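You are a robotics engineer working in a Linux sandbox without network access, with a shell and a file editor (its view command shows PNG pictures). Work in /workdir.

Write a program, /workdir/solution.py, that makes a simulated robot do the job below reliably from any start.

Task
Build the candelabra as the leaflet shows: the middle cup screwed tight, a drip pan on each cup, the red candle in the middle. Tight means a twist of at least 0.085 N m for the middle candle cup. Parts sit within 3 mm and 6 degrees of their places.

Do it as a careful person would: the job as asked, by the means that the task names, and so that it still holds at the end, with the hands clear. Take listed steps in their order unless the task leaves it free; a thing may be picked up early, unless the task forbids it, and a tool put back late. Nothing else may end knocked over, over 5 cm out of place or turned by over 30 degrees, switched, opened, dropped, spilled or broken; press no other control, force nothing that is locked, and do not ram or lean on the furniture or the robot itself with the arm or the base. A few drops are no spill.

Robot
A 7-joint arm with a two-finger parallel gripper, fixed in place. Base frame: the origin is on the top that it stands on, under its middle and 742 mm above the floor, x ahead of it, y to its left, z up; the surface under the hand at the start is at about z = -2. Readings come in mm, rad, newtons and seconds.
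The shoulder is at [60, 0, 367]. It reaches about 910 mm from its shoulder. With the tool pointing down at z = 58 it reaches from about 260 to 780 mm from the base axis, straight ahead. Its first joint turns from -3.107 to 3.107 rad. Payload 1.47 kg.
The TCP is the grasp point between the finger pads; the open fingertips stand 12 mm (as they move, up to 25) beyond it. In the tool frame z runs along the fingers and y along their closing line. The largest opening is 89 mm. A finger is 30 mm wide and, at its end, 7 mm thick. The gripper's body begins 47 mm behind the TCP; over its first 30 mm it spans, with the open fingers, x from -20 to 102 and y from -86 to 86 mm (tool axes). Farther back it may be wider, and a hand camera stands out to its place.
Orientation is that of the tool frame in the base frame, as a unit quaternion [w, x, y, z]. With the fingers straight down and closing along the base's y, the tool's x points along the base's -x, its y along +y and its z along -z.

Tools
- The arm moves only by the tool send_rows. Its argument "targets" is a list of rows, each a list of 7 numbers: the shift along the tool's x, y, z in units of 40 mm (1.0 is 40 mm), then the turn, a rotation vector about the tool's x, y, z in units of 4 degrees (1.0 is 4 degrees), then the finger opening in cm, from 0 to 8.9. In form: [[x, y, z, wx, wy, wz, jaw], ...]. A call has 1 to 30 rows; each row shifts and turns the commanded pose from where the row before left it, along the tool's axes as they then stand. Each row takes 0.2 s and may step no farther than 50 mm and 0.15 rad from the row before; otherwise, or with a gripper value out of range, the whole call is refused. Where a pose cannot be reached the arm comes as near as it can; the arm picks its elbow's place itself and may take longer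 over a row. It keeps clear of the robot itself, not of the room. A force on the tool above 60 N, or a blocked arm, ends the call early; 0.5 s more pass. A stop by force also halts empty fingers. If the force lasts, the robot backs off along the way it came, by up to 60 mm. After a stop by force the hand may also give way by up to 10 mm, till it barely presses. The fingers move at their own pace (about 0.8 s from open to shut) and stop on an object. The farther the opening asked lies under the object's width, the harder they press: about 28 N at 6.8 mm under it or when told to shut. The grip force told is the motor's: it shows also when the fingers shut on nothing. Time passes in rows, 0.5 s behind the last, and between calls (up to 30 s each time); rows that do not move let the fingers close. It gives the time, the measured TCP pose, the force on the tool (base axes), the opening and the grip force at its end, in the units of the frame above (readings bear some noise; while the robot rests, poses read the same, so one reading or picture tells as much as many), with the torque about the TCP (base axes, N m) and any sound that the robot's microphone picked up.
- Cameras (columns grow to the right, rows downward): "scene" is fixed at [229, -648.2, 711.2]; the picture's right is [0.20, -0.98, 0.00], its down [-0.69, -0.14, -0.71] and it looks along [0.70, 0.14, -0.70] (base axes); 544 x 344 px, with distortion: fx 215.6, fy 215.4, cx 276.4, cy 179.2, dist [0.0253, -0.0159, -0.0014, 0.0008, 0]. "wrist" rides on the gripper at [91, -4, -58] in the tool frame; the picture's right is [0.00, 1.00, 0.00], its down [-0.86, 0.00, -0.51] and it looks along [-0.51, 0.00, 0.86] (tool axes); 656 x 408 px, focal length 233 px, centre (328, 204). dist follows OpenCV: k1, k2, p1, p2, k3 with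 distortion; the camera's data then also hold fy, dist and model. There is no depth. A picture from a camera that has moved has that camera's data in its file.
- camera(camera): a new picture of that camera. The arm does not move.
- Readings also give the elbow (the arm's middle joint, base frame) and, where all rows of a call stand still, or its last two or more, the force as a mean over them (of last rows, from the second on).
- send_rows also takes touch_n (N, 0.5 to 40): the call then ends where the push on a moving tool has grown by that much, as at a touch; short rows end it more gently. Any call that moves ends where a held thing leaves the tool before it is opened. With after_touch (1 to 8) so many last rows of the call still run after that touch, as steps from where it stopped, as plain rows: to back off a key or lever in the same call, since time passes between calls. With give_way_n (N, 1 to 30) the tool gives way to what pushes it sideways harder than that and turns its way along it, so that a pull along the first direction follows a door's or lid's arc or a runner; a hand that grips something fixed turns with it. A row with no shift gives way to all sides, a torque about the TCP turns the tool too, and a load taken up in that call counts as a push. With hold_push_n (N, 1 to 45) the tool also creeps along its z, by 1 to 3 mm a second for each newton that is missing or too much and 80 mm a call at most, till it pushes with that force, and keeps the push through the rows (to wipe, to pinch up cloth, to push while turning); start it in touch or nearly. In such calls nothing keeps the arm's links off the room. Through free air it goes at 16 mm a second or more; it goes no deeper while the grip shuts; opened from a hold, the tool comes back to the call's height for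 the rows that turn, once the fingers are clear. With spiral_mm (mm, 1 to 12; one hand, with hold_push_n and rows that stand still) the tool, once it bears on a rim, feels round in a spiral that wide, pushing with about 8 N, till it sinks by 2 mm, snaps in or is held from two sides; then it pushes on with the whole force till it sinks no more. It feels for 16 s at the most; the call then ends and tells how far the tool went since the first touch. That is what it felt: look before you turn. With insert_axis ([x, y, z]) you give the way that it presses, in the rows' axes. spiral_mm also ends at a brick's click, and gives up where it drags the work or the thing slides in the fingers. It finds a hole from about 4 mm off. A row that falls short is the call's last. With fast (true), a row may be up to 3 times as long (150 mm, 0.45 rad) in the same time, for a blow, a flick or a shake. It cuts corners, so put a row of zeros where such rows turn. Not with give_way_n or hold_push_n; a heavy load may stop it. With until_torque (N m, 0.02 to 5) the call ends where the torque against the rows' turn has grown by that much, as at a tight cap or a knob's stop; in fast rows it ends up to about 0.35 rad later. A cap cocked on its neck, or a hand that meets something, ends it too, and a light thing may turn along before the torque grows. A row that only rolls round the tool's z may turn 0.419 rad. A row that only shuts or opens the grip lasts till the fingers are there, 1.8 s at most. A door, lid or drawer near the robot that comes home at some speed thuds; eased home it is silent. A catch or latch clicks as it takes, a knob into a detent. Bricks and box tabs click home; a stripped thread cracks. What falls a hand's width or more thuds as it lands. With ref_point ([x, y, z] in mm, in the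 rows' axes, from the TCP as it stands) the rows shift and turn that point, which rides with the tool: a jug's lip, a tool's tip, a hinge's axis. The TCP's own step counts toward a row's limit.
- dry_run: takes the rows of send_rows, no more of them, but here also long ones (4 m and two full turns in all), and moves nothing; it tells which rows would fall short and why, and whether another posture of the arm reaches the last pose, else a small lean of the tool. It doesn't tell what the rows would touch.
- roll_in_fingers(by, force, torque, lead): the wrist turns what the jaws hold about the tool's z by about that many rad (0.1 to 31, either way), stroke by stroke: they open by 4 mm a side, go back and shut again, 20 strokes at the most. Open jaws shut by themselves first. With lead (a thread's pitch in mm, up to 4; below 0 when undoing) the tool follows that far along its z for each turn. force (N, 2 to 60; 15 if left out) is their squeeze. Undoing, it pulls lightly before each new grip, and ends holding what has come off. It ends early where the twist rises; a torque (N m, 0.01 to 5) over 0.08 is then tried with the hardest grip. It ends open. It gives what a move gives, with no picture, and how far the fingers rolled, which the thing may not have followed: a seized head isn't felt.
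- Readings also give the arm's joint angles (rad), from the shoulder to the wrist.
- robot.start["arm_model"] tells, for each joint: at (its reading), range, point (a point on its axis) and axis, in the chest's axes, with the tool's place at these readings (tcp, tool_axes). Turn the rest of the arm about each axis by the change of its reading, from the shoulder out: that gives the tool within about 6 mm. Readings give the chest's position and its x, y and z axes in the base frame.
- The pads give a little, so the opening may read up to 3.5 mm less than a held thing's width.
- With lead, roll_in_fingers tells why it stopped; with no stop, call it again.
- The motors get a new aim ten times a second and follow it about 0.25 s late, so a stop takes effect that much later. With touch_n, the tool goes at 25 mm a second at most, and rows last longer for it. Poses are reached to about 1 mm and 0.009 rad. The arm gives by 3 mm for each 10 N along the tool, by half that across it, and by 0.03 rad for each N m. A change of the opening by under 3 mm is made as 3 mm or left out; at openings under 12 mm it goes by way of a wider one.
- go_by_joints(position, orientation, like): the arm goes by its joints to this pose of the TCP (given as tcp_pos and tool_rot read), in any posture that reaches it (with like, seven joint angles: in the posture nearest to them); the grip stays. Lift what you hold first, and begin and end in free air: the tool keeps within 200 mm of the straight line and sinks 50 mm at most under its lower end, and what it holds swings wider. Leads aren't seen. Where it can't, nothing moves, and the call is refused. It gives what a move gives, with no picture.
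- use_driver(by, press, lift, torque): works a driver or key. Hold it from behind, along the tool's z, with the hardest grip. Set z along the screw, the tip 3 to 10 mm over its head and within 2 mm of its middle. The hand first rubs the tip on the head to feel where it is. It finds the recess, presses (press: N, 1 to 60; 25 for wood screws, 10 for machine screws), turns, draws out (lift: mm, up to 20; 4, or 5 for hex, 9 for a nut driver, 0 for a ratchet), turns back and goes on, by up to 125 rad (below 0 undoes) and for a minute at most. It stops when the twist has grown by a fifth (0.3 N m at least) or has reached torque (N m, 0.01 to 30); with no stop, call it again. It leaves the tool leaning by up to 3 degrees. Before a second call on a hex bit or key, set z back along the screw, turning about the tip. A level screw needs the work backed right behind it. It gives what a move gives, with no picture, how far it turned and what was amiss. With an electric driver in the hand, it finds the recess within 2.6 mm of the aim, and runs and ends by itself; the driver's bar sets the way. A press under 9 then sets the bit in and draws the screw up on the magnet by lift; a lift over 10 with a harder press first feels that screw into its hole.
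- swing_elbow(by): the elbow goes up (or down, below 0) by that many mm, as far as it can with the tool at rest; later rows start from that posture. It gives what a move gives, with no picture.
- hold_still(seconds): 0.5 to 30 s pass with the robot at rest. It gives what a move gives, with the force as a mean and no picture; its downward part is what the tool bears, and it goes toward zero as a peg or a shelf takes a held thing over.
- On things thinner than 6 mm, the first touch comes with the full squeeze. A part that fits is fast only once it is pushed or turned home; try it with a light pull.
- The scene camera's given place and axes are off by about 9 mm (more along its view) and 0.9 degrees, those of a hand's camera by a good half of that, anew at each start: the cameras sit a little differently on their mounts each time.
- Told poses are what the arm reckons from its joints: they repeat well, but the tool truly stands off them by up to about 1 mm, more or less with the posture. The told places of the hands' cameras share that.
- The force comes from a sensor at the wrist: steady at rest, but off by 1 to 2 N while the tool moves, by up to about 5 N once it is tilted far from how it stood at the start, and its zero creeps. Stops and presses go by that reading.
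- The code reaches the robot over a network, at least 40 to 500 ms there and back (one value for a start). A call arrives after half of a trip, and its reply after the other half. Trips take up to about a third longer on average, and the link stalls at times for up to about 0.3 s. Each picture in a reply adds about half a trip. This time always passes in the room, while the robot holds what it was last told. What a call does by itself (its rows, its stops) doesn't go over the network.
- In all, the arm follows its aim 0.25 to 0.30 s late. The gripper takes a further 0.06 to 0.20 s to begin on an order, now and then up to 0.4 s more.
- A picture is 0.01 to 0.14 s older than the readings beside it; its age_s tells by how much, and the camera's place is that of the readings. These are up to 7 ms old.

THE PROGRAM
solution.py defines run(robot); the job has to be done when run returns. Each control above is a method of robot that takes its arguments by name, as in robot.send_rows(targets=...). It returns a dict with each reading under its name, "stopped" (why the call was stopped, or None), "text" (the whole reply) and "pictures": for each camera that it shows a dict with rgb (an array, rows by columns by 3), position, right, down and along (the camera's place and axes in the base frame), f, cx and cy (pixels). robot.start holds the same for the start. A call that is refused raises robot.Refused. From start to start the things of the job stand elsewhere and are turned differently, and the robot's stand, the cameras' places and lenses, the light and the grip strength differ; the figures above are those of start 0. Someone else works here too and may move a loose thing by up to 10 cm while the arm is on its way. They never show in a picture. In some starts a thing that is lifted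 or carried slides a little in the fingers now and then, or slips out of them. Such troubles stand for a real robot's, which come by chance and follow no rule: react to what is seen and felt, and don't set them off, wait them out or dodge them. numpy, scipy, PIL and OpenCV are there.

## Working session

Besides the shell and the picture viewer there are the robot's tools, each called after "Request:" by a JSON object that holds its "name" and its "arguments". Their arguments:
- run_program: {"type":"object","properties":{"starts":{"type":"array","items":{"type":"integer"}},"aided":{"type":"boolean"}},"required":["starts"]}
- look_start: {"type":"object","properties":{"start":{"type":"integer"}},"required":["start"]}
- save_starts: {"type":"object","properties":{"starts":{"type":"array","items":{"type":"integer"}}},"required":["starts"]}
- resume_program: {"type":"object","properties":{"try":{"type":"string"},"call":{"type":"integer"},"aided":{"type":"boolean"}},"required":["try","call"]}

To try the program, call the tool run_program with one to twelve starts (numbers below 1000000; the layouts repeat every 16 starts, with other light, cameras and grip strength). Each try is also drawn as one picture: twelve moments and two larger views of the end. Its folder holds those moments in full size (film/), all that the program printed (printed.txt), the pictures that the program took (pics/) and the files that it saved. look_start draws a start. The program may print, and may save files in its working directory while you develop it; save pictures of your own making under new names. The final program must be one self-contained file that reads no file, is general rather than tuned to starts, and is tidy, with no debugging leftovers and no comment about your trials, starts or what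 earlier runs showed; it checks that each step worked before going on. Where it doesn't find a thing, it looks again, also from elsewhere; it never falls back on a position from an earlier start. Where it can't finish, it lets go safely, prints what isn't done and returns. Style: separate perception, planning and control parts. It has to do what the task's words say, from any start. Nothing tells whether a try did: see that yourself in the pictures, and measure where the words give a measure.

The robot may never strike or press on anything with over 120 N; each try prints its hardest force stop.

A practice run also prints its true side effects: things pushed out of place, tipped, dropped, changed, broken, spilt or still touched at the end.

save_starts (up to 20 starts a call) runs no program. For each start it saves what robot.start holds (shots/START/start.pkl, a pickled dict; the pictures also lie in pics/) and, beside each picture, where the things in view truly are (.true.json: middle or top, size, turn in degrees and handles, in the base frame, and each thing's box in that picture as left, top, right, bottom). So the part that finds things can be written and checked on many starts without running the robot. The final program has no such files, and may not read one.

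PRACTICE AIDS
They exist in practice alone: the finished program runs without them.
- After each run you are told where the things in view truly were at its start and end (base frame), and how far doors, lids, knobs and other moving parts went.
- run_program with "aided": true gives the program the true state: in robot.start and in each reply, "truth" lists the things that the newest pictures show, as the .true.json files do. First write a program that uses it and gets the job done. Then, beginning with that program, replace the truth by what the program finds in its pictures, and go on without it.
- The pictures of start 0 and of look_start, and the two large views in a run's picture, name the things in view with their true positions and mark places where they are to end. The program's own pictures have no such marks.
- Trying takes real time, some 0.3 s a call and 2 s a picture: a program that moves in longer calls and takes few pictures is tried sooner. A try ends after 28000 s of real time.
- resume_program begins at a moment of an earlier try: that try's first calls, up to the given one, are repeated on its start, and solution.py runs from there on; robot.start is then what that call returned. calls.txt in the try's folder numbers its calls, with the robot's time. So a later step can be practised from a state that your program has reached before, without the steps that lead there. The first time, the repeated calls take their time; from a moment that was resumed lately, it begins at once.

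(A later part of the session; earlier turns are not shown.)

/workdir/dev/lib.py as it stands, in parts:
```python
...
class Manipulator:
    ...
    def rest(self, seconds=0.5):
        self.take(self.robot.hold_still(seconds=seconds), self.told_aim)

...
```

```bash
cd /workdir && cat dev/debug.py; sed -n 55,62p runs/018_start7/calls.txt | cut -c1-600; ls runs/018_start7 | head -20
```

```text
# ---------------- development hooks ----------------
import pickle, time, os, sys, traceback, io
np.set_printoptions(suppress=True, linewidth=200, precision=2)
_LOG = None
def log(*a):
    global _LOG
    _LOG = _LOG or open('log.txt', 'w')
    print(f'[{D.calls}]', *a, file=_LOG, flush=True)
class D:
    calls = 0; truth = []; views = 0; t0 = time.time(); last = None
_STATIC = [FOOT, COLUMN, HUB, ARM, COLLAR, CUP, PAN, *CANDLES, BLOCK, RACK, LEAFLET, STAND, *SEATS]
_STATIC += [g for s in _STATIC[:9] for g in s.grips]
class _P(pickle.Pickler):
    def persistent_id(s, o):
        if isinstance(o, Spy): return 'robot'
        if isinstance(o, (Shape, Seat, Body, Grip)):
            for i, x in enumerate(_STATIC):
                if x is o: return str(i)
    def reducer_override(s, o):
        if type(o).__name__ in globals() and globals()[type(o).__name__] is type(o) and type(o).__module__ == Body.__module__:
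            d = {k: v for k, v in vars(o).items() if k not in ('image', 'colours', 'clear', 'features', 'surface', 'distance_table')}
            if 'known_grasps' in d: d['known_grasps'] = {}
            return eval, (f'__new_{type(o).__name__}',), d
        return NotImplemented
class _U(pickle.Unpickler):
    robot = None
    def persistent_load(s, i): return s.robot if i == 'robot' else _STATIC[int(i)]
    def find_class(s, m, n):
        if n == 'eval': return lambda name: object.__new__(globals()[name[6:]])
        return super().find_class(m, n)
def dump(o, f):
    with open(f, 'wb') as h: _P(h).dump(o)
def undump(f, robot=None):
    u = _U(open(f, 'rb')); u.robot = robot; return u.load()
class Spy:
    def __init__(s, r): s.r = r; s.start = r.start; s.Refused = r.Refused; D.truth = r.start.get('truth', [])
    def __getattr__(s, n):
        def f(**k):
            try: o = getattr(s.r, n)(**k)
            except s.Refused as e: log('REFUSED', n, e); raise
            D.calls += 1
            if n == 'camera': D.truth = o.get('truth', []); return o
            x = ''
            if n == 'go_by_joints': x = f"dq={abs(np.array(k['like']) - o['joint angles']).max():.2f} dp={norm(np.array(k['position']) - o['tcp_pos']):.1f}"
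            elif n == 'send_rows': x = f"n={len(k['targets'])} sum={np.sum(k['targets'], 0)[:3] * 40} { {a: b for a, b in k.items() if a != 'targets'} or ''}"
            elif n != 'hold_still': x = str(k)
            extra = {a: b for a, b in o.items() if a[:4] not in ('join', 'mean', 'stop') and a not in ('stopped', 'text', 'clock', 'tcp_pos', 'tool_rot', 'ft_force', 'torque', 'gripper_width', 'gripper_force', 'joint angles', 'elbow', 'pictures', 'truth', 'chest position', 'chest axes')}
            log('   ', n[:4], x, f"t={o['clock']:.0f} p={np.array(o['tcp_pos'])} F={np.array(o['ft_force'])} w={o['gripper_width']}", (o['stopped'] or '').replace('the force on the tool changed by as much as was asked; the commanded pose now lies on the row', 'TOUCH')[:150], extra or '', o['text'] if n == 'roll_in_fingers' or 'spiral_mm' in k else '')
            return o
        return f
def vs_truth(b):
    if not D.truth: return ''
    t = min(D.truth, key=lambda t: norm(b.middle - t['centre']))
    return f"| {t['name']} err={b.middle - t['centre']} tilt={t['tilt']} yaw={t['yaw']}" if norm(b.middle - t['centre']) < 30 else ''
def show(o):
    if isinstance(o, Body): return f"<{o.shape.name} {o.middle} s={o.scale:.3f} tilt={np.degrees(angle_between(o.axis, Z)):.1f} yaw={np.degrees(yaw_of(o.pose[:3, 0])):.1f} {vs_truth(o)}>"
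    if isinstance(o, Seat): return o.name
    if isinstance(o, View): return f'v{o.number}'
    if isinstance(o, Goals): return f'goals{len(o.poses)}'
    if isinstance(o, Pick): return f"Pick(cost={o.cost:.1f} grip={o.grip.place[:3, 3]} at={o.grasp[:3, 3]} z={o.grasp[:3, 2]} x={o.grasp[:3, 0]} way={o.way} {'seat' if o.goals.seats else 'table'})"
    if isinstance(o, (list, tuple)): return '[' + ' '.join(map(show, o)) + ']'
    if isinstance(o, np.ndarray) and o.shape == (4, 4): return f'P{o[:3, 3]}'
    if isinstance(o, np.ndarray) and o.size > 8: return '~'
    if isinstance(o, float): return f'{o:.2f}'
    return str(o)
def trace(cls, *names, after=None, args=True):
    for n in names:
        if not hasattr(cls, n): continue
        def w(s, *a, _f=getattr(cls, n), _n=n, **k):
            t = time.process_time()
            try: r = _f(s, *a, **k)
            except Setback as e: log(_n, 'SETBACK', e); raise
            t = time.process_time() - t
            log(_n, show(a) if args else '', '->', show(r), after(s, *a) if after else '', f'cpu={t:.1f}' if t > 1 else '')
            return r
        setattr(cls, n, w)
def _view(s, _f=Observer.view):
    v = _f(s); v.number = D.views; D.views += 1; D.last = v
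    os.makedirs('v', exist_ok=True); dump((v, s.scene, s.arm.hold, D.truth), f'v/{v.number}.pkl'); log('view', v.number)
    return v
Observer.view = _view
trace(Scene, 'update', 'find_work', 'forget_moved')
trace(Scene, 'search', after=lambda s, *a: f'missing={[x.name for x in s.missing()]}', args=False)
trace(Scene, 'follow_work', 'set_foot', after=lambda s, *a: show(s.foot))
trace(Scene, 'follow_seat', after=lambda s, seat, *a: show(s.seat_pose(seat)))
trace(Scene, 'refit_mounted', after=lambda s, seat, *a: seat in s.mounted and show(s.mounted[seat]) + f' off={s.mounted[seat].position - s.seat_pose(seat)[:3, 3]}')
def _follow(s, v, *a, _f=Hold.follow):
    p = s.part.pose; r = _f(s, v, *a); log('hold', show(r), 'moved', (s.part.pose - p)[:3, 3], 'deg', np.degrees(rotvec_of(s.part.pose @ inverse(p))), show(s.body(v.tool))); return r
Hold.follow = _follow
trace(Planner, 'pick', args=False)
trace(Handler, 'grasp', 'release', 'put_down', 'insert', 'screw', 'tighten', 'run_down', args=False)
trace(Handler, 'lower', after=lambda s, pose, g, f, *a: f'at {f} N dev={((s.arm.held.position - pose[:3, 3]) * [1, 1, 0] @ pose[:3, :3])[:2]} rel={((s.arm.held.position - s.scene.foot.position) * [1, 1, 0] @ pose[:3, :3])[:2]}', args=False)
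def _advance(s, *a, _f=Builder.advance):
    log('=== advance', show(a), f'real={time.time() - D.t0:.0f} cpu={time.process_time():.0f}'); keep, s.observer.survey_views = s.observer.survey_views, []
    dump(s, f'v/state{D.calls}.pkl'); s.observer.survey_views = keep
    return _f(s, *a)
Builder.advance = _advance
55 103.6 s go_by_joints
56 104.7 s hold_still
57 104.9 s camera
58 108.0 s send_rows
59 110.5 s go_by_joints
60 111.6 s hold_still
61 111.8 s camera
62 116.0 s go_by_joints
calls.txt
film
film.png
log.txt
pics
printed.txt
solution.py
v
```

```bash
cd /workdir && grep "lower  ->" runs/018_start7/log.txt | awk '{printf "%s %s %s%s%s%s%s%s | ", $1,$4,$8,$9,$10,$11,$12,$13; if (NR%3==0) print ""}' | head -40
```

```text
[36] 17.32 dev=[0.16-0.47]rel=[17.91-0.14] | [37] -0.57 dev=[0.22-0.21]rel=[17.970.12] | [47] 16.74 dev=[-0.75-0.38]rel=[18.-0.05] | 
[48] -0.45 dev=[-0.8-0.31]rel=[17.950.02] | [58] 27.03 dev=[-0.910.3]rel=[15.850.63] | [60] 25.29 dev=[-0.530.45]rel=[17.420.78] | 
[65] 26.00 dev=[-0.390.54]rel=[16.96-0.16] | [67] 27.07 dev=[-1.380.39]rel=[15.971.76] | [72] 27.08 dev=[-1.370.84]rel=[14.782.21] | 
[74] 26.81 dev=[-1.320.67]rel=[14.83-0.04] | [79] 27.10 dev=[-1.30.36]rel=[14.250.69] | [81] 25.07 dev=[-1.790.38]rel=[17.260.71] | 
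[86] 27.26 dev=[-1.480.27]rel=[17.131.95] | [88] 26.10 dev=[-1.940.4]rel=[16.68-0.62] | [93] 27.12 dev=[-2.10.95]rel=[15.363.46] | 
[95] 26.78 dev=[-2.010.83]rel=[15.45-1.03] | [100] 26.97 dev=[-1.850.41]rel=[14.192.93] | [102] 26.84 dev=[-1.710.21]rel=[14.33-1.65] | 
[107] 27.13 dev=[-1.960.25]rel=[12.931.94] | [109] 27.11 dev=[-1.860.37]rel=[13.03-0.65] | [114] 26.73 dev=[-2.410.77]rel=[12.041.1] | 
[126] 25.11 dev=[-2.060.37]rel=[17.690.7] | [128] 25.90 dev=[-1.781.06]rel=[19.171.39] | [133] 25.35 dev=[-1.651.18]rel=[18.70.47] | 
[135] 26.49 dev=[-1.690.81]rel=[18.662.18] | [140] 26.66 dev=[-1.691.67]rel=[17.463.04] | [142] 24.99 dev=[-1.381.08]rel=[17.770.38] | 
[147] 26.65 dev=[-1.561.23]rel=[16.991.56] | [149] 26.60 dev=[-0.971.59]rel=[21.081.92] | [154] 27.23 dev=[-0.91.66]rel=[20.713.34] | 
[156] 27.02 dev=[-1.061.77]rel=[20.550.74] | [161] 27.56 dev=[-0.581.56]rel=[19.884.08] | [163] 26.84 dev=[-0.31.52]rel=[20.16-0.33] | 
[168] 27.20 dev=[-0.671.77]rel=[18.374.29] | [170] 15.67 dev=[-0.941.42]rel=[18.1-0.43] | [171] -0.76 dev=[-0.641.64]rel=[18.4-0.22] | 
[181] 26.97 dev=[-1.11.98]rel=[14.652.31] | [183] 27.05 dev=[-1.21.73]rel=[15.752.06] | [188] 27.09 dev=[-1.91.64]rel=[14.450.93] | 
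[190] 26.96 dev=[-2.131.56]rel=[14.222.93] | [195] 27.06 dev=[-1.961.72]rel=[13.193.09] | [197] 27.17 dev=[-1.882.06]rel=[13.281.35] | 
[202] 26.82 dev=[-2.22.6]rel=[12.352.94] | [204] 26.55 dev=[-2.432.]rel=[15.622.33] | [209] 26.74 dev=[-1.911.85]rel=[15.73.53] | 
[211] 26.68 dev=[-1.771.78]rel=[15.840.76] | [216] 26.48 dev=[-2.482.01]rel=[13.984.53] | [218] 25.35 dev=[-2.272.58]rel=[14.190.73] | 
[223] 27.43 dev=[-1.611.66]rel=[13.434.18] | [225] 26.49 dev=[-2.021.65]rel=[13.03-0.21] | [230] 27.10 dev=[-1.632.45]rel=[12.264.13] | 
[232] 26.58 dev=[-1.032.54]rel=[12.861.52] | [237] 26.95 dev=[-2.022.54]rel=[11.432.87] | [249] 26.81 dev=[-2.042.16]rel=[15.713.49] | 
[251] 26.78 dev=[-1.82.14]rel=[17.153.47] | [256] 26.80 dev=[-2.421.76]rel=[15.932.05] | [258] 26.97 dev=[-2.672.26]rel=[15.684.63] | 
[263] 27.19 dev=[-3.111.74]rel=[14.044.11] | [265] 27.12 dev=[-2.942.26]rel=[14.212.55] | [270] 27.31 dev=[-2.81.73]rel=[13.763.06] | 
[272] 26.78 dev=[-2.421.91]rel=[17.633.24] | [277] 27.09 dev=[-3.121.96]rel=[16.494.64] | [279] 27.02 dev=[-2.992.49]rel=[16.622.47] | 
[284] 27.24 dev=[0.210.78]rel=[18.674.29] | [286] 24.80 dev=[-0.810.24]rel=[17.66-0.61] | [291] 26.89 dev=[-0.340.23]rel=[16.73.75] | 
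[293] 25.01 dev=[0.06-0.08]rel=[17.1-0.94] | [298] 27.24 dev=[-0.58-0.29]rel=[15.312.39] | [300] 26.33 dev=[-0.14-0.36]rel=[15.75-0.39] | 
[305] 26.87 dev=[-0.070.18]rel=[15.381.51] | [317] 17.86 dev=[0.331.08]rel=[18.080.41] | [318] 17.80 dev=[0.141.04]rel=[17.890.37] | 
[319] 17.90 dev=[0.141.1]rel=[17.890.43] | [320] 15.24 dev=[-0.98-0.13]rel=[16.77-0.79] | [321] 15.80 dev=[0.30.48]rel=[18.03-0.19] | 
[322] 15.58 dev=[0.480.21]rel=[18.23-0.47] | [323] 15.39 dev=[0.140.24]rel=[17.9-0.42] | [324] 15.64 dev=[-0.160.]rel=[17.56-1.28] | 
[325] 15.48 dev=[0.270.42]rel=[18.030.37] | [326] 16.05 dev=[-0.320.3]rel=[17.41-0.37] | [327] 16.04 dev=[1.130.47]rel=[18.82-0.2] | 
[329] 26.46 dev=[-0.030.18]rel=[18.92-0.49] | [334] 27.01 dev=[1.11-0.13]rel=[19.46-1.84] | [336] 26.78 dev=[1.11-0.04]rel=[19.460.33] | 
[341] 25.31 dev=[0.980.12]rel=[18.130.49] | [343] 24.99 dev=[1.070.49]rel=[18.22-1.22] | [348] 23.19 dev=[1.360.5]rel=[17.92-0.17] | 
[349] 18.39 dev=[1.730.49]rel=[18.28-0.18] | [350] 18.29 dev=[1.981.02]rel=[18.530.35] | [351] 15.85 dev=[1.850.9]rel=[18.40.23] | 
[352] 16.04 dev=[1.030.29]rel=[17.56-0.38] | [353] 16.03 dev=[1.480.81]rel=[18.030.13] | [354] 16.14 dev=[0.380.34]rel=[16.93-0.31] | 
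[355] 16.02 dev=[0.050.24]rel=[16.57-1.] | [356] 16.01 dev=[-0.740.26]rel=[15.820.17] | [357] 17.27 dev=[-1.17-0.09]rel=[15.37-0.75] | 
[358] 16.14 dev=[-0.44-0.97]rel=[16.05-1.64] | [360] 26.02 dev=[1.450.72]rel=[21.50.05] | [365] 26.97 dev=[1.530.27]rel=[21.150.95] | 
[367] 26.51 dev=[1.820.62]rel=[21.43-1.4] | [372] 26.98 dev=[2.370.46]rel=[20.841.98] | [374] 26.75 dev=[2.080.5]rel=[20.54-2.35] | 
[379] 26.98 dev=[2.130.27]rel=[19.171.79] | [381] 26.83 dev=[2.270.2]rel=[19.31-2.66] | [386] 26.22 dev=[1.760.1]rel=[17.650.79] | 
[388] 26.36 dev=[1.370.72]rel=[17.26-1.3] | [393] 24.79 dev=[1.51.02]rel=[16.950.35] | [405] 27.72 dev=[1.50.68]rel=[19.253.01] | 
[407] 27.30 dev=[1.30.64]rel=[20.252.97] | [412] 27.48 dev=[1.490.68]rel=[19.841.97] | [414] 27.26 dev=[1.20.63]rel=[19.554.] | 
[419] 28.00 dev=[0.351.02]rel=[17.514.39] | [421] 27.63 dev=[1.190.64]rel=[18.341.93] | [426] 27.86 dev=[1.461.27]rel=[18.013.6] | 
[428] 27.90 dev=[1.210.96]rel=[21.263.29] | [433] 28.00 dev=[0.771.01]rel=[20.384.69] | [435] 27.94 dev=[1.221.11]rel=[20.832.09] | 
[440] 28.09 dev=[1.031.17]rel=[19.495.69] | [442] 27.53 dev=[1.141.05]rel=[19.61.19] | [447] 27.87 dev=[1.491.13]rel=[18.535.65] | 
```

```bash
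cd /workdir && grep -E "^\[(16[89]|17[01]|31[5-9]|32[0-3]|34[89]|350)\] +(send|lower|hold [0-9])" runs/018_start7/log.txt | cut -c1-175; ls runs | grep 012; for s in runs/012_start*; do echo $s; grep -E "lower|spiral" $s/log.txt | cut -c1-150 | head -14; done | head -70
```

```text
[168]     send n=30 sum=[-9.44 -1.71 32.81] {'touch_n': 1.5} t=673 p=[430.1  65.1 111.8] F=[-0.2 -0.6 -0.2] w=7.9 stopped in row 8: TOUCH's line, as far along as the tool got 
[168] lower  -> 27.20 at 1.5 N dev=[-0.67  1.77] rel=[18.37  4.29] 
[169]     send n=1 sum=[ 0.79 -0.04 -2.97]  t=674 p=[429.7  65.3 114.4] F=[-0.2 -0.6 -0.6] w=7.9   
[170]     send n=30 sum=[-8.88  4.86 33.52] {'touch_n': 1.5} t=677 p=[427.3  61.3 100.2] F=[-0.1 -0.3 -0.5] w=7.9 stopped in row 15: TOUCH's line, as far along as the tool got
[170] lower  -> 15.67 at 1.5 N dev=[-0.94  1.42] rel=[18.1  -0.43] 
[171]     send n=19 sum=[-5.31  0.28 20.03] {'touch_n': 4.5} t=681 p=[427.6  61.3  83.8] F=[ 0.7 -0.4 -0.1] w=7.9 stopped in row 15: TOUCH's line, as far along as the tool got
[171] lower  -> -0.76 at 4.5 N dev=[-0.64  1.64] rel=[18.4  -0.22] 
[315] hold 0.81 moved [ 0.    0.   -0.05] deg [-0.01 -0.03 -0.  ] <arm [436.67  54.67 121.16] s=1.029 tilt=1.5 yaw=-33.3 | candle arm err=[-0.33 -0.33 -0.84] tilt=2 yaw=-33.0>
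[316]     send n=2 sum=[-3.56  0.02  6.07] {'touch_n': 4.5} t=865 p=[422.   64.6 112.1] F=[-0.5 -0.8 -0.4] w=7.9   
[317]     send n=30 sum=[-17.93   0.47  29.04] {'touch_n': 1.5} t=869 p=[423.2  64.9  99.3] F=[ 0.7 -1.3  0.8] w=7.9 stopped in row 16: TOUCH's line, as far along as the tool 
[317] lower  -> 17.86 at 1.5 N dev=[0.33 1.08] rel=[18.08  0.41] 
[318]     send n=20 sum=[-12.22   0.31  19.77] {'touch_n': 4.5} t=870 p=[423.1  65.   99.2] F=[ 0.4 -0.6  2. ] w=7.9 stopped in row 3: TOUCH's line, as far along as the tool g
[318] lower  -> 17.80 at 4.5 N dev=[0.14 1.04] rel=[17.89  0.37] 
[319]     send n=20 sum=[-12.23   0.32  19.81] {'touch_n': 4.5} t=872 p=[423.1  65.   99.3] F=[ 0.4 -0.7  1.5] w=7.9 stopped in row 3: TOUCH's line, as far along as the tool g
[319] lower  -> 17.90 at 4.5 N dev=[0.14 1.1 ] rel=[17.89  0.43] 
[320]     send n=20 sum=[-11.09   0.32  21.43] {'touch_n': 4.5} t=873 p=[422.4  64.2  95.8] F=[-2.  -0.3 -0.3] w=7.9 stopped in row 4: TOUCH's line, as far along as the tool g
[320] lower  -> 15.24 at 4.5 N dev=[-0.98 -0.13] rel=[16.77 -0.79] 
[321]     send n=19 sum=[-12.27   0.29  14.54] {'touch_n': 4.5} t=874 p=[422.9  64.4  97.2] F=[-0.7  0.  -0.2] w=7.9 stopped in row 3: TOUCH's line, as far along as the tool g
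[321] lower  -> 15.80 at 4.5 N dev=[0.3  0.48] rel=[18.03 -0.19] 
[322]     send n=19 sum=[-10.62   2.01  17.42] {'touch_n': 4.5} t=876 p=[422.4  63.2  96.9] F=[ 0.  -1.8  1.1] w=7.9 stopped in row 3: TOUCH's line, as far along as the tool g
[322] lower  -> 15.58 at 4.5 N dev=[0.48 0.21] rel=[18.23 -0.47] 
[323]     send n=19 sum=[-10.89  -2.44  17.64] {'touch_n': 4.5} t=877 p=[423.3  64.9  96.6] F=[-0.2 -0.9  1.2] w=7.9 stopped in row 3: TOUCH's line, as far along as the tool g
[323] lower  -> 15.39 at 4.5 N dev=[0.14 0.24] rel=[17.9  -0.42] 
[348]     send n=30 sum=[-19.42   0.49  28.11] {'touch_n': 1.5} t=914 p=[422.2  63.6 105.4] F=[-0.7 -0.3 -0.7] w=7.9 stopped in row 14: TOUCH's line, as far along as the tool 
[348] lower  -> 23.19 at 1.5 N dev=[1.36 0.5 ] rel=[17.92 -0.17] 
[349]     send n=21 sum=[-15.45   0.4   24.13] {'touch_n': 4.5} t=915 p=[422.5  63.4 100.6] F=[-0.6 -0.7 -0.4] w=7.9 stopped in row 4: TOUCH's line, as far along as the tool g
[349] lower  -> 18.39 at 4.5 N dev=[1.73 0.49] rel=[18.28 -0.18] 
[350]     send n=20 sum=[-12.95   0.34  20.23] {'touch_n': 4.5} t=916 p=[423.   63.7 100.5] F=[ 0.1 -1.   0.9] w=7.9 stopped in row 3: TOUCH's line, as far along as the tool g
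[350] lower  -> 18.29 at 4.5 N dev=[1.98 1.02] rel=[18.53  0.35] 
012_start11
012_start3
012_start7
runs/012_start11
[86] lower [P[ 460.3  -100.8    52.25] [121.30 105.61 0]] -> 0.35  
[120] lower [P[ 458.45 -113.84   90.12] [78.64 62.96 0]] -> 0.08  
[162] lower [P[416.02 -67.    89.69] [27.17 0]] -> 12.44  
[163]     send n=1 sum=[ 0. -0. -0.] {'hold_push_n': 4, 'spiral_mm': 2.5, 'insert_axis': [0.12879598875577936, -0.015187081894413338, 0.99155481231445
[164] lower [P[415.55 -67.76  89.69] [27.17 0]] -> -0.46  
[200] lower [P[ 417.76 -141.53   85.95] [27.17 0]] -> 10.14  
[201]     send n=1 sum=[ 0.  0. -0.] {'hold_push_n': 4, 'spiral_mm': 2.5, 'insert_axis': [0.1440919180231081, -0.013164890441410228, 0.989476732834121
[202] lower [P[ 416.75 -140.83   85.95] [27.17 0]] -> -1.76  
[238] lower [P[518.5  -41.18 116.45] [27.17 0]] -> -1.33  
[277] lower [P[ 487.94 -141.58   85.28] [27.17 0]] -> 28.90  
[278]     send n=1 sum=[0. 0. 0.] {'hold_push_n': 4, 'spiral_mm': 2.5, 'insert_axis': [0.14409998494798884, 0.014591706183453746, 0.9894555454635875]}
[279] lower [P[ 486.78 -140.94   85.28] [27.17 0]] -> 0.46  
[316] lower [P[ 452.76 -106.93  133.43] [43.22 27.53 0]] -> 0.97  
[348] lower [P[548.52  94.45  32.43] [0]] -> -2.65  
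runs/012_start3
[93] lower [P[501.07  66.43  46.4 ] [122.78 106.90 0]] -> 0.56  
[136] lower [P[507.53  53.8   84.87] [79.60 63.72 0]] -> 0.85  
[171] lower [P[510.91 249.59  65.13] [0]] -> 0.07  
[202] lower [P[537.11 108.29  95.55] [27.50 0]] -> -1.93  
[239] lower [P[554.51  32.56  81.29] [27.50 0]] -> -0.49  
[276] lower [P[464.68  86.06  85.08] [27.50 0]] -> 31.76  
[277]     send n=1 sum=[ 0. -0.  0.] {'hold_push_n': 4, 'spiral_mm': 2.5, 'insert_axis': [0.33792287262467363, 0.018233442795618313, 0.940997189377738
[278] lower [P[464.71  83.91  85.08] [27.50 0]] -> 24.36  
runs/012_start7
[83] lower [P[395.29  80.9   46.19] [121.73 105.99 0]] -> -0.27  
[122] lower [P[389.27  77.89  83.43] [78.93 63.18 0]] -> 0.20  
[158] lower [P[358.53  43.33  76.53] [27.27 0]] -> 26.05  
[159]     send n=1 sum=[ 0.  0. -0.] {'hold_push_n': 4, 'spiral_mm': 2.5, 'insert_axis': [0.14086357405187397, -0.02294923683288026, 0.989762995716189
[160] lower [P[358.21  42.92  76.53] [27.27 0]] -> -0.14  
[194] lower [P[588.41  64.2   58.41] [0]] -> -0.40  
[225] lower [P[339.78 115.07  79.15] [27.27 0]] -> 25.42  
[226]     send n=1 sum=[ 0. -0.  0.] {'hold_push_n': 4, 'spiral_mm': 2.5, 'insert_axis': [0.2809271344762545, 0.009602478364034646, 0.9596810636185262
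[227] lower [P[342.6  112.85  79.15] [27.27 0]] -> -0.48  
[262] lower [P[430.94  52.26  91.06] [27.27 0]] -> 23.90  
[263]     send n=1 sum=[ 0. -0. -0.] {'hold_push_n': 4, 'spiral_mm': 2.5, 'insert_axis': [-0.09954312780816052, 0.015981057881740538, 0.99490490616552
[264] lower [P[428.03  53.25  91.06] [27.27 0]] -> 14.00  
```

```bash
cd /workdir && cat src/10_geometry.py | sed -n 1,122p; cat dev/ed.py dev/build.sh
```

```text
import copy
import itertools
from collections import Counter
from functools import cache, cached_property

import cv2
import numpy as np
from scipy import ndimage, optimize
from scipy.spatial import Delaunay, cKDTree
from scipy.spatial.transform import Rotation

cv2.setNumThreads(1)


# =====================================================================================
# Geometry
# =====================================================================================

X, Y, Z = np.eye(3)
ORIGIN = np.zeros(3)
norm = np.linalg.norm
rad = np.radians


def unit(v):
    v = np.asarray(v, float)
    return v / np.maximum(norm(v, axis=-1, keepdims=True), 1e-12)


def dot(a, b):
    return (a * b).sum(-1)


def wrap(angle, period=2 * np.pi):
    return (angle + period / 2) % period - period / 2


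def ramp(value, low, high):
    return np.clip((value - low) / (high - low), 0, 1)


def frame(rotation=np.eye(3), position=ORIGIN):
    """A 4 x 4 pose, or a stack of them."""
    rotation, position = np.asarray(rotation, float), np.asarray(position, float)
    pose = np.zeros(np.broadcast_shapes(rotation.shape[:-2], position.shape[:-1]) + (4, 4))
    pose[..., :3, :3], pose[..., :3, 3], pose[..., 3, 3] = rotation, position, 1
    return pose


def shift(offset):
    return frame(position=offset)


def turn(rotvec):
    return frame(Rotation.from_rotvec(rotvec).as_matrix())


def rotvec_of(pose):
    return Rotation.from_matrix(pose[..., :3, :3]).as_rotvec()


def inverse(pose):
    back = np.swapaxes(pose[..., :3, :3], -1, -2)
    return frame(back, -(back @ pose[..., :3, 3:])[..., 0])


def apply(pose, points):
    return points @ pose[:3, :3].T + pose[:3, 3]


def apply_each(poses, points):
    """The points under each pose of a stack: (poses, points, 3)."""
    return points @ np.swapaxes(poses[:, :3, :3], 1, 2) + poses[:, None, :3, 3]


def axes_frame(y_axis, z_axis, position=ORIGIN):
    """The pose with this z axis whose y axis is nearest to the one given."""
    z_axis = unit(z_axis)
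    x_axis = unit(np.cross(y_axis, z_axis))
    columns = np.broadcast_arrays(x_axis, np.cross(z_axis, x_axis), z_axis)
    return frame(np.stack(columns, -1), position)


def turned_about(pose, rotvec, point):
    return shift(point) @ turn(rotvec) @ shift(-np.asarray(point)) @ pose


def swing(source, target):
    """The shortest rotation vector that takes one direction to another."""
    axis = np.cross(source, target)
    return unit(axis) * np.arctan2(norm(axis), dot(source, target))


def yaw_of(vector):
    return np.arctan2(vector[..., 1], vector[..., 0])


def heading(yaw):
    return np.stack([np.cos(yaw), np.sin(yaw), 0 * yaw], -1)


def angle_between(a, b):
    return np.arccos(np.clip(dot(unit(a), unit(b)), -1, 1))


def gap(a, b):
    """Distance and angle between two poses."""
    return norm(a[:3, 3] - b[:3, 3]), norm(rotvec_of(inverse(a) @ b))


def line_path(start, end, step=20.0, step_angle=0.13):
    """Evenly spaced poses after start, up to and including end."""
    distance, angle = gap(start, end)
    count = int(max(1, np.ceil(distance / step), np.ceil(angle / step_angle)))
    share = np.arange(1, count + 1)[:, None] / count
    poses = start @ turn(share * rotvec_of(inverse(start) @ end))
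    poses[:, :3, 3] = start[:3, 3] + share * (end[:3, 3] - start[:3, 3])
    return poses


def grid(*axes):
    return np.stack(np.meshgrid(*axes, indexing="ij"), -1).reshape(-1, len(axes)).astype(float)
def sub(p,*pairs):
    p='/workdir/'+p;s=open(p).read()
    for a,b in zip(pairs[::2],pairs[1::2]):
        assert a in s,(p,a);s=s.replace(a,b)
    open(p,'w').write(s)
def between(p,a,b,new):
    p='/workdir/'+p;s=open(p).read();i=s.index(a);j=s.index(b,i+1) if b else len(s)
    open(p,'w').write(s[:i]+new+s[j:])
#!/bin/bash
# usage: build.sh out [extra files]
out=$1; shift
cd /workdir; python3 - "$out" src/*.py "$@" <<'P'
import sys
open(sys.argv[1],'w').write('\n\n'.join(open(f).read() for f in sys.argv[2:]).replace('"""\n\n\nimport','"""\nimport'))
P
```

```bash
cd /workdir && cat src/42_space.py src/44_grasps.py src/52_observer.py
```

```text
def packed(low, high, radius, spacing):
    """Balls (x, y, z, radius) that fill a box."""
    inner = np.add(low, radius), np.subtract(high, radius)
    centres = grid(*[np.linspace(a, b, int(np.ceil((b - a) / spacing)) + 1) for a, b in zip(*inner)])
    return np.c_[centres, np.full(len(centres), radius)]


FINGER_BALLS = np.vstack([
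    packed((-15.5, 0, -1), (15.5, 7.3, 0), 0.5, 10),
    packed((-15.5, 0, -41), (15.5, 7.5, -1), 3.75, 7),
    packed((-8, 6, -41), (8, 14, -11), 4, 8),
    *[packed((-15, 0, z - 9), (15, y, z + 9), 9, 12) for y, z in ((22, -47), (36, -58), (49, -69))]])
PALM_BALLS = np.vstack([
    packed((-27, -52, -85), (27, 52, -46), 12, 15),
    packed((-40, -54, -160), (40, 54, -80), 28, 26),
    packed((-62, -20, -123), (-22, 20, -83), 20, 20),
    packed((64, -28, -106), (116, 20, -48), 14, 15),
    [(x, 0, z, 20) for x, z in ((45, -115), (62, -103))],
    [(0, 0, z, 50) for z in (-180, -210, -240, -270)]])


@cache
def hand_balls(opening):
    finger = FINGER_BALLS + [0, opening / 2, finger_reach(opening), 0]
    return np.vstack([PALM_BALLS, finger, finger * [1, -1, 1, 1]])


@cache
def outermost_balls(opening):
    """Those of the hand's balls that can be the first to meet a plane."""
    balls = hand_balls(opening)
    directions = unit(grid(np.linspace(-3, 3, 25), np.linspace(-1, 1, 9), [1]))
    return balls[np.unique((directions @ balls[:, :3].T + balls[:, 3]).argmax(1))]


def body_balls(body):
    return np.pad(body.surface[::2], ((0, 0), (0, 1)))


def lean_costs(tools):
    """Prefers a tool that points straight down; rules out one that lies flat or closes up and down."""
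    lean = np.arccos(np.clip(-tools[..., 2, 2], -1, 1))
    cant, camera_down = abs(tools[..., 2, 1]), np.maximum(-tools[..., 2, 0], 0)
    return np.where((lean < rad(85)) & (cant < 0.8), lean ** 2 + lean ** 8 / 8 + 0.3 * camera_down + 2 * cant, np.inf)


def open_way(tools, way):
    """The nearest way to this one by which open fingers come off a part without brushing it."""
    closing = tools[..., :3, 1]
    return norm(way) * unit(way - dot(way, closing)[..., None] * closing)


class Space:
    """Measures how much room is left between the robot and the things round it."""

    AMPLE, LEAST = 25.0, 3.0

    def __init__(self, kinematics, table, obstacles, shunned=()):
        self.kinematics, self.table, self.obstacles, self.shunned = kinematics, table, obstacles, shunned

    def gaps(self, centres, radii):
        """For each set of balls, its distance from the nearest obstacle. The table, being well known, counts double."""
        gaps = np.minimum(2 * (centres[..., 2] - radii - self.table), self.AMPLE)
        middles = centres.mean(1)
        extents = (norm(centres[0] - middles[0], axis=1) + radii).max() + self.AMPLE
        for body in self.obstacles:
            sets = np.flatnonzero(norm(middles - body.middle, axis=1) < extents + body.radius)
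            offsets = centres[sets] - body.middle
            near, ball = np.nonzero(np.einsum("npi,npi->np", offsets, offsets) < (body.radius + radii + self.AMPLE) ** 2)
            if len(near):
                index = sets[near], ball
                gaps[index] = np.minimum(gaps[index], body.distance(centres[index]) - radii[ball])
        return gaps.min(1)

    def tool_gaps(self, tools, balls):
        return self.gaps(apply_each(tools, balls[:, :3]), balls[:, 3]) if len(tools) else np.zeros(0)

    def arm_gaps(self, joints):
        return self.gaps(*self.kinematics.balls(joints)) if len(joints) else np.zeros(0)

    @classmethod
    def crowding(cls, gaps):
        return np.where(gaps < cls.LEAST, np.inf, 1.5 * ramp(gaps, 14, cls.LEAST) ** 2)

    def misgivings(self, tools):
        """A cost for poses like those at which something has gone wrong."""
        scales = np.array([0.9, 0.9, 0.9, 50])
        return sum(2.5 * np.exp(-(((tools - pose) / scales) ** 2).sum((-1, -2))) for pose in self.shunned)

    def rough_costs(self, tools, opening):
        """A quick lower bound on the shaft costs, by the lean, the table and the arm's length alone."""
        costs = np.where(self.kinematics.within_reach(tools), lean_costs(tools), np.inf)
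        free, balls = np.isfinite(costs), outermost_balls(opening)
        heights = tools[free][:, 2] @ np.c_[balls[:, :3], np.ones(len(balls))].T - balls[:, 3]
        costs[free] += self.crowding(2 * (heights.min(1) - self.table))
        return costs

    def shaft_costs(self, tools, way, openings):
        """How hard it is to work at these poses, and to come and go by this straight way."""
        gaps = np.where(np.isfinite(self.rough_costs(tools, openings[0])), self.AMPLE, 0)
        for share, is_open in ((0, True), (0, False), (0.3, True), (0.5, False), (1, True), (1, False)):
            free = gaps >= self.LEAST
            moved = shift(share * (open_way(tools[free], way) if is_open else way)) @ tools[free]
            gaps[free] = np.minimum(gaps[free], self.tool_gaps(moved, hand_balls(openings[is_open])))
        costs = self.crowding(gaps) + lean_costs(tools) + self.misgivings(tools)
        free = np.isfinite(costs)
        if free.any():
            low, reaches_low = self.kinematics.solve(tools[free])
            high, reaches_high = self.kinematics.solve(shift(way) @ tools[free], low, 8)
            strain = np.maximum(self.kinematics.strain(low), self.kinematics.strain(high))
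            crowding = self.crowding(np.minimum(self.arm_gaps(low), self.arm_gaps(high)) - 6)
            smooth = abs(high - low).max(1) < 0.9
            costs[free] += np.where(reaches_low & reaches_high & smooth, strain + crowding, np.inf)
        return costs

    def sweep(self, start, goal, balls):
        """The room round the hand and the room round the arm along a straight way through joint space."""
        joints = self.kinematics.between(start, goal)
        return np.array([self.tool_gaps(self.kinematics.forward(joints), balls), self.arm_gaps(joints)])

    def climb(self, joints, balls, level):
        """A posture with the hand above this level, on the way to which it comes near nothing new; None if there is none."""
        tool = self.kinematics.forward(joints[None])[0]
        lift = level - (apply(tool, balls[:, :3])[:, 2] - balls[:, 3]).min()
        if lift < 2:
            return joints
        slants = np.vstack([ORIGIN, -tool[:3, 2] * [1, 1, 0], 0.6 * heading(np.arange(6) * np.pi / 3)])
        postures = self.kinematics.solve(shift(lift * (Z + slants)) @ tool, joints, 10)[0]
        postures[:, 6] = (wrap(postures[:, 6] - joints[6]) + joints[6]).clip(self.kinematics.low[6], self.kinematics.high[6])
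        for posture in postures:
            gaps = self.sweep(joints, posture, balls)
            if (gaps.min(1) >= np.minimum(gaps[:, 0] - 1.5, 8)).all():
                return posture
        return None

    def route(self, start, goal, balls, floor):
        """Two postures, over the start and over the goal, between which the hand can cruise above this floor."""
        if self.sweep(goal, goal, balls).min() < 1:
            return None
        airspace = Space(self.kinematics, floor, self.obstacles)
        for level in floor + np.array([15, 40, 70, 110, 160, 220]):
            up, down = (self.climb(end, balls, level) for end in (start, goal))
            if up is not None and down is not None:
                gaps = airspace.sweep(up, down, balls)
                if (gaps.min(1) >= np.clip(gaps[:, [0, -1]].min(1) - 3, self.LEAST, 20)).all():
                    return up, down
        return None
FINGER_ROOM = 16.0


class Grasps:
    """The ways in which the hand can take a part by one grip.

    poses: the tool in the part's frame, as (kinds, copies by the part's symmetry, 4, 4).
    """

    DEPTH_COSTS = {4.5: 0.9, 7: 0.45, 11: 0.15, 16: 0.0}
    SIDE_COSTS = {0: 0.0, -6: 0.25, 6: 0.25, -10.5: 0.6, 10.5: 0.6}

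    def __init__(self, part, grip):
        self.grip, self.width = grip, part.scale * grip.width
        self.openings = self.width, self.width + FINGER_ROOM
        tilt, depth, side = grid(rad(np.arange(-180, 180, 10)), list(self.DEPTH_COSTS), list(self.SIDE_COSTS)).T
        place = frame(grip.place[:3, :3], part.scale * grip.place[:3, 3])
        poses = place @ turn(np.outer(tilt, Y)) @ DOWN @ shift(np.outer(side, X) + np.outer(depth - finger_reach(self.width), Z))
        balls = hand_balls(self.width)
        gaps = part.at(np.eye(4)).distance(apply_each(poses, balls[:, :3])) - balls[:, 3]
        fits = (gaps.min(1) > -1.2) & (gaps[:, :len(PALM_BALLS)].min(1) > 8)
        self.poses = spins(part.shape.folds) @ poses[fits, None]
        self.costs = grip.cost + np.array([self.DEPTH_COSTS[d] + self.SIDE_COSTS[s] for d, s in zip(depth, side)])[fits]
        self.weakness = ramp(pad_contacts(part.at(np.eye(4)), poses[fits], self.width)[1], 12.5, 6.5)
        self.coaxial = (abs(self.poses[:, 0, :2, 2:]) < 1e-6).all((1, 2))

    def costs_for(self, goals):
        """The cup has to be held along its axis to be screwed on; an arm firmly, or a push on its tenon swivels it."""
        shape = goals.seats[0].shape if goals.seats else None
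        if shape is CUP:
            return np.where(self.coaxial, self.costs, np.inf)
        return self.costs + (3.5 if shape is ARM else 0.3) * self.weakness


class Pick:
    """How to take a part: the tool's pose in the part's frame, the way in and out, and where the part can then go."""

    def __init__(self, grasp, grip, way, goals, cost):
        self.grasp, self.grip, self.way, self.goals, self.cost = grasp, grip, way, goals, cost


class Goals:
    """Poses at any of which a part may be put, coming down from so high above them."""

    def __init__(self, poses, height, costs=0.0, seats=None):
        self.poses, self.height, self.seats = np.asarray(poses), height, seats
        self.costs = np.broadcast_to(costs, len(poses))


class Planner:
    """Chooses grasps, places and viewpoints that the arm can reach without touching anything."""

    HOVER = 55.0

    def __init__(self, kinematics, scene):
        self.kinematics, self.scene = kinematics, scene
        self.known_grasps, self.shunned = {}, []
        self.random = np.random.default_rng(0)

    def space(self, without=()):
        return Space(self.kinematics, self.scene.table, self.scene.obstacles(without), self.shunned)

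    def grasps(self, shape):
        if shape not in self.known_grasps:
            self.known_grasps[shape] = [Grasps(Body(shape, scale=self.scene.foot.scale), grip) for grip in shape.grips]
        return self.known_grasps[shape]

    def squared_up(self, part):
        """A round part with its y axis level and, if it stands upright, with its x axis pointing away from the robot."""
        if part.shape.folds != ROUND:
            return part
        across = np.cross(Z, part.axis if abs(part.axis[2]) < 0.97 else part.position - self.kinematics.shoulder)
        return part.at(axes_frame(across, part.axis, part.position))

    def seat_goals(self, seats):
        return Goals([self.scene.seat_pose(seat) for seat in seats], self.scene.foot.scale * seats[0].gates[0] + self.HOVER, seats=seats)

    def way_out(self, part, direction, space):
        """The shortest move in this direction that frees the part; None if the part would run into something."""
        lengths = np.arange(0, 181, 10)
        gaps = space.tool_gaps(shift(np.outer(lengths, direction)), body_balls(part))
        passable = np.minimum.accumulate(gaps) > min(gaps[0], 1) - 2.5
        free = passable & (gaps > 10) & (lengths >= self.HOVER)
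        return lengths[free.argmax()] * direction if free.any() else None

    @staticmethod
    def taking_costs(part, poses, way, openings, space):
        tools = part.pose @ poses
        costs = space.shaft_costs(tools, way, openings)
        alone = Space(space.kinematics, -np.inf, [part])
        for length in (8, 20, 35):
            free = np.isfinite(costs)
            gaps = alone.tool_gaps(shift(open_way(tools[free], length * unit(way))) @ tools[free], hand_balls(openings[1]))
            costs[free] += np.where(gaps < Space.LEAST, np.inf, 0)
        return costs

    def putting_costs(self, poses, goals, openings, space):
        """For each kind of grasp, the cost of the best among a few of its most promising goals."""
        tools = (goals.poses[:, None] @ poses[:, None]).reshape(len(poses), -1, 4, 4)
        extra = np.repeat(goals.costs, poses.shape[1])
        camera_outward = dot(heading(self.kinematics.azimuth(tools[..., :3, 3])), tools[..., :3, 0])
        promise = space.rough_costs(tools, openings[0]) + extra + (camera_outward < -0.6)
        chosen = np.argsort(promise + self.random.uniform(0, 1, promise.shape), axis=1)[:, :8]
        tools = tools[np.arange(len(poses))[:, None], chosen]
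        return (space.shaft_costs(tools, goals.height * Z, openings) + extra[chosen]).min(1)

    def batches(self, part, goals, space):
        """The kinds of grasp that may do, in batches, each with a lower bound on its cost."""
        for grasps in self.grasps(part.shape):
            bounds = grasps.costs_for(goals) + space.rough_costs(part.pose @ grasps.poses, grasps.width).min(1)
            kinds = np.flatnonzero(np.isfinite(bounds))
            copies = grasps.poses[kinds, ::3 if goals.seats else ROUND]
            putting = space.rough_costs(goals.poses[:, None, None] @ copies, grasps.width)
            bounds[kinds] += (putting.min(2) + goals.costs[:, None]).min(0)
            kinds = kinds[np.argsort(bounds[kinds])][:np.isfinite(bounds[kinds]).sum()]
            size = 240 // max(part.shape.folds, 8)
            for first in range(0, len(kinds), size):
                yield bounds[kinds[first]], grasps, kinds[first:first + size]

    def best_pick(self, part, goals, way, batches, space):
        """Goes through the batches until none that is left can do much better than the best so far."""
        best, patience = None, 8
        for bound, grasps, kinds in batches:
            patience -= best is not None
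            if best and (best.cost < bound + 0.5 or not patience):
                break
            taking = self.taking_costs(part, grasps.poses[kinds], way, grasps.openings, space)
            costs = grasps.costs_for(goals)[kinds] + taking.min(1)
            free = costs < (best.cost if best else np.inf)
            if free.any():
                costs[free] += self.putting_costs(grasps.poses[kinds[free]], goals, grasps.openings, space)
            if costs.min() < (best.cost if best else np.inf):
                kind = costs.argmin()
                best = Pick(grasps.poses[kinds[kind], taking[kind].argmin()], grasps.grip, way, goals, costs[kind])
        return best

    def pick(self, part, goals):
        """The best way to take the part so that it can be put at one of the goals; straight up if possible."""
        space = self.space([part])
        batches = sorted(self.batches(part, goals, space), key=lambda batch: batch[0])[:60]
        slants = unit(heading(self.kinematics.azimuth(part.middle) + rad([180, 120, 240, 60, 300])) + 0.8 * Z)
        for direction in [Z, *slants]:
            way = self.way_out(part, direction, space)
            pick = self.best_pick(part, goals, way, batches, space) if way is not None else None
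            if pick:
                return pick
        return None

    def free_spots(self, part):
        """Places amid the kit with room for the part and the hand, and how poor each is."""
        scene, across = self.scene, np.arange(-400, 401, 15)
        spots = scene.foot.position + grid(across, across, [0])
        spots = spots[np.all([scene.on_table(spots + 15 * step) for step in (X, Y, -X, -Y)], 0)]
        room = np.min([np.minimum(body.distance(spots + 12 * Z), body.distance(spots + 70 * Z))
                       for body in scene.obstacles([part])], 0) - 0.8 * part.radius
        costs = (2 * ramp(room, 70, 10) ** 2 + abs(self.kinematics.radius(spots) - 480) / 200
                 + ramp(norm(spots - scene.foot.position, axis=1), 220, 120) + norm(spots - part.middle, axis=1) / 1000)
        costs[room < 10] = np.inf
        for _ in range(5):
            if len(costs) and np.isfinite(costs.min()):
                spot = spots[costs.argmin()]
                yield spot, costs.min()
                costs[norm(spots - spot, axis=1) < 60] = np.inf

    def rest_goals(self, part, rest):
        resting = part.at(rest)
        lifted = shift(-np.r_[resting.middle[:2], resting.surface[:, 2].min()]) @ rest
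        turns = spins(1 if part.shape.folds == ROUND and abs(rest[2, 2]) > 0.99 else 12)
        entries = [(shift(spot) @ turn(self.kinematics.azimuth(spot) * Z) @ spin @ lifted, cost)
                   for spot, cost in self.free_spots(part) for spin in turns]
        return Goals([pose for pose, _ in entries], self.HOVER, [cost for _, cost in entries]) if entries else None

    def pick_to_put_down(self, part):
        """A way to move the part to an open place, into the handiest rest that it can be brought to."""
        for rest in part.shape.rests:
            goals = self.rest_goals(part, rest)
            pick = goals and self.pick(part, goals)
            if pick:
                return pick
        return None

    def placing(self, hold, goals, joints):
        """Which goal to put the held part at, and which of its symmetric turns to give it there."""
        held, width = hold.part, hold.width
        turns = spins(held.shape.folds)
        tools = (goals.poses[:, None] @ turns @ inverse(held.pose)).reshape(-1, 4, 4)
        costs = np.repeat(goals.costs, len(turns)) + self.space().shaft_costs(tools, goals.height * Z, (width, width + FINGER_ROOM))
        costs += 0.05 * abs(self.kinematics.first_guess(tools)[:, 6] - joints[6])
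        if not np.isfinite(costs.min()):
            return None
        goal, spin = divmod(costs.argmin(), len(turns))
        return goal, turns[spin]

    def resting_place(self, hold, tool, joints):
        """A pose on the table for the held part: in one of its rests if possible, else as the hand holds it."""
        as_held = [frame((pose @ hold.part.pose)[:3, :3]) for pose in (DOWN, tool)]
        for rest in [*hold.part.shape.rests, *as_held]:
            goals = self.rest_goals(hold.body(tool), rest)
            if placing := goals and self.placing(hold, goals, joints):
                return goals.poses[placing[0]] @ placing[1]
        return None

    def viewpoints(self, point, mount, balls, joints, eyes, nearest):
        """Postures from which the camera sees the point from another side than from these eyes, the best first."""
        side, lean, roll, distance = grid(rad([0, 90, 180, 270]), rad([0, 20, 45]), rad(np.arange(0, 360, 30)),
                                          nearest * np.array([1, 1.3, 1.7])).T
        distinct = (side == 0) | (lean == rad(20))
        tools = leaning(self.kinematics.azimuth(point) + side, lean, roll)[distinct]
        along = (tools @ mount)[:, :3, 2]
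        places = point - distance[distinct, None] * along
        tools[:, :3, 3] = places - (tools @ mount)[:, :3, 3]
        costs = (2 * distance / nearest + 0.3 * lean)[distinct] + ramp(-along[:, 2], 0.88, 1)
        for eye in eyes:
            costs += 3 * ramp(angle_between(places - point, eye - point), rad(48), 0)
        for body in self.scene.near(point):
            if body.distance(point[None])[0] > 12:
                costs += 2 * body.crossed(places, along, 0, norm(places - point, axis=1), -6)
        space = self.space()
        free = space.tool_gaps(tools, balls) >= Space.AMPLE
        postures, reached = self.kinematics.solve(tools[free])
        reached &= space.arm_gaps(postures) >= Space.AMPLE
        postures, costs = postures[reached], (costs + space.misgivings(tools))[free][reached]
        return postures[np.argsort(costs + 0.5 * self.kinematics.strain(postures) + 0.1 * abs(postures - joints).sum(1))]
class Observer:
    """Takes the camera to where it is needed and keeps the scene up to date."""

    SURVEY_HEIGHT = 400.0

    def __init__(self, arm):
        self.arm, self.planner, self.scene = arm, arm.planner, arm.planner.scene
        self.kinematics, self.calibration = arm.kinematics, arm.calibration
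        self.table_colour = None
        self.survey_views = []

    def view(self):
        """A picture from where the arm stands; it also shows how a held part sits."""
        view, hold = self.arm.view(), self.arm.hold
        if self.table_colour is not None:
            view.set_table_colour(self.table_colour)
        if hold:
            hold.follow(view, self.scene.near(view.tool[:3, 3]))
            view.hand.append(hold.body(view.tool))
        return view

    def look(self, point, earlier=(), nearest=170):
        eyes = [view.eye for view in earlier]
        self.arm.travel(self.planner.viewpoints(point, self.calibration.mount, self.arm.balls, self.arm.joints, eyes, nearest))
        return self.view()

    def look_round(self, point, count, nearest):
        views = []
        for _ in range(count):
            views.append(self.look(point, views, nearest))
        return views

    def rise(self):
        """Takes the hand up above all things on the table, and away from the robot's own column."""
        position = self.arm.tool[:3, 3]
        outward = max(330 - self.kinematics.radius(position), 0) * heading(self.kinematics.azimuth(position))
        up = max(self.SURVEY_HEIGHT - position[2], 0) * Z
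        self.arm.move_by(0.2 * outward + 0.3 * up, 30)
        self.arm.move_by(0.8 * outward + 0.7 * up, 30)

    def ring(self, radius, lean, azimuths, rolls):
        """Views from high above the table, on an arc round the robot."""
        views = []
        for azimuth, roll in zip(rad(azimuths), itertools.cycle(rad(rolls))):
            position = self.kinematics.shoulder * [1, 1, 0] + radius * heading(azimuth) + self.SURVEY_HEIGHT * Z
            pose = shift(position) @ leaning(azimuth, rad(lean), roll)
            if not self.arm.swing_to(self.kinematics.solve(pose[None])[0][0]):
                break
            views.append(self.view())
        return views

    def survey(self):
        """Finds the foot, the parts and all that is in the way."""
        scene, views = self.scene, self.survey_views
        self.rise()
        for azimuths in (np.linspace(-60, 80, 6), np.linspace(-110, 110, 8), np.linspace(-160, 160, 9)):
            views += self.ring(420, 8, azimuths, (-15, 15)) + self.ring(630, 28, azimuths[::-1], (50, -50))
            self.calibration.solve(views)
            scene.screens = [STAND, *find_leaflets(self.calibration.feature_points(views), views)]
            scene.foot = find_foot(views, scene.screens)
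            if scene.foot:
                break
        else:
            raise Setback("the foot is nowhere to be seen")
        self.table_colour = table_colour_round(scene.foot, views)
        for view in views:
            view.set_table_colour(self.table_colour)
        scene.rack = find_rack(views, scene.foot, scene.screens)
        scene.search(views, scene.foot.position, 500)
        scene.clutter = find_clutter(views, scene.foot, scene.screens, scene.bodies(scene.screens))
        scene.mark_tabletop()

    def find_work(self):
        for nearest in (360, 440):
            if self.scene.find_work(self.look_round(self.scene.foot.position, 3, nearest)):
                return
        raise Setback("the candelabra is no longer to be found")

    def watch_work(self, height, count, nearest=170):
        """So many close views of the candelabra that all show it in the same place."""
        for _ in range(4):
            views = []
            while len(views) < count and (not views or self.scene.follow_work(views[-1:])):
                views.append(self.look(self.scene.foot.point(height * Z), views, nearest))
            if len(views) == count and self.scene.follow_work(views[-1:]):
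                return views
            self.find_work()
        raise Setback("the candelabra does not stay in place")

    def measure_foot(self):
        """Close views of the bare foot sharpen the calibration and show how its stem is turned."""
        views = self.watch_work(0.8 * STEM_TOP, 6, 160)
        self.calibration.solve(self.survey_views + views)
        self.scene.set_foot(refine_foot(self.scene.foot, views))

    def inspect(self, part):
        """The part as two close views show it."""
        scene, views = self.scene, []
        for prior in (leeway((5, 5, 1), 2), leeway(3, 5)):
            views.append(self.look(part.middle, views))
            part = scene.update(part, views, prior)
            if not part:
                raise Setback("a part is not where it was")
        return part

    def search(self, places):
        """Looks round these places, one after the other, until no part is missing."""
        scene = self.scene
        for place in places:
            if scene.missing():
                views = self.look_round(np.r_[place[:2], scene.table], 3, 300)
                scene.forget_moved(views)
                scene.search(views, place, 260)
```

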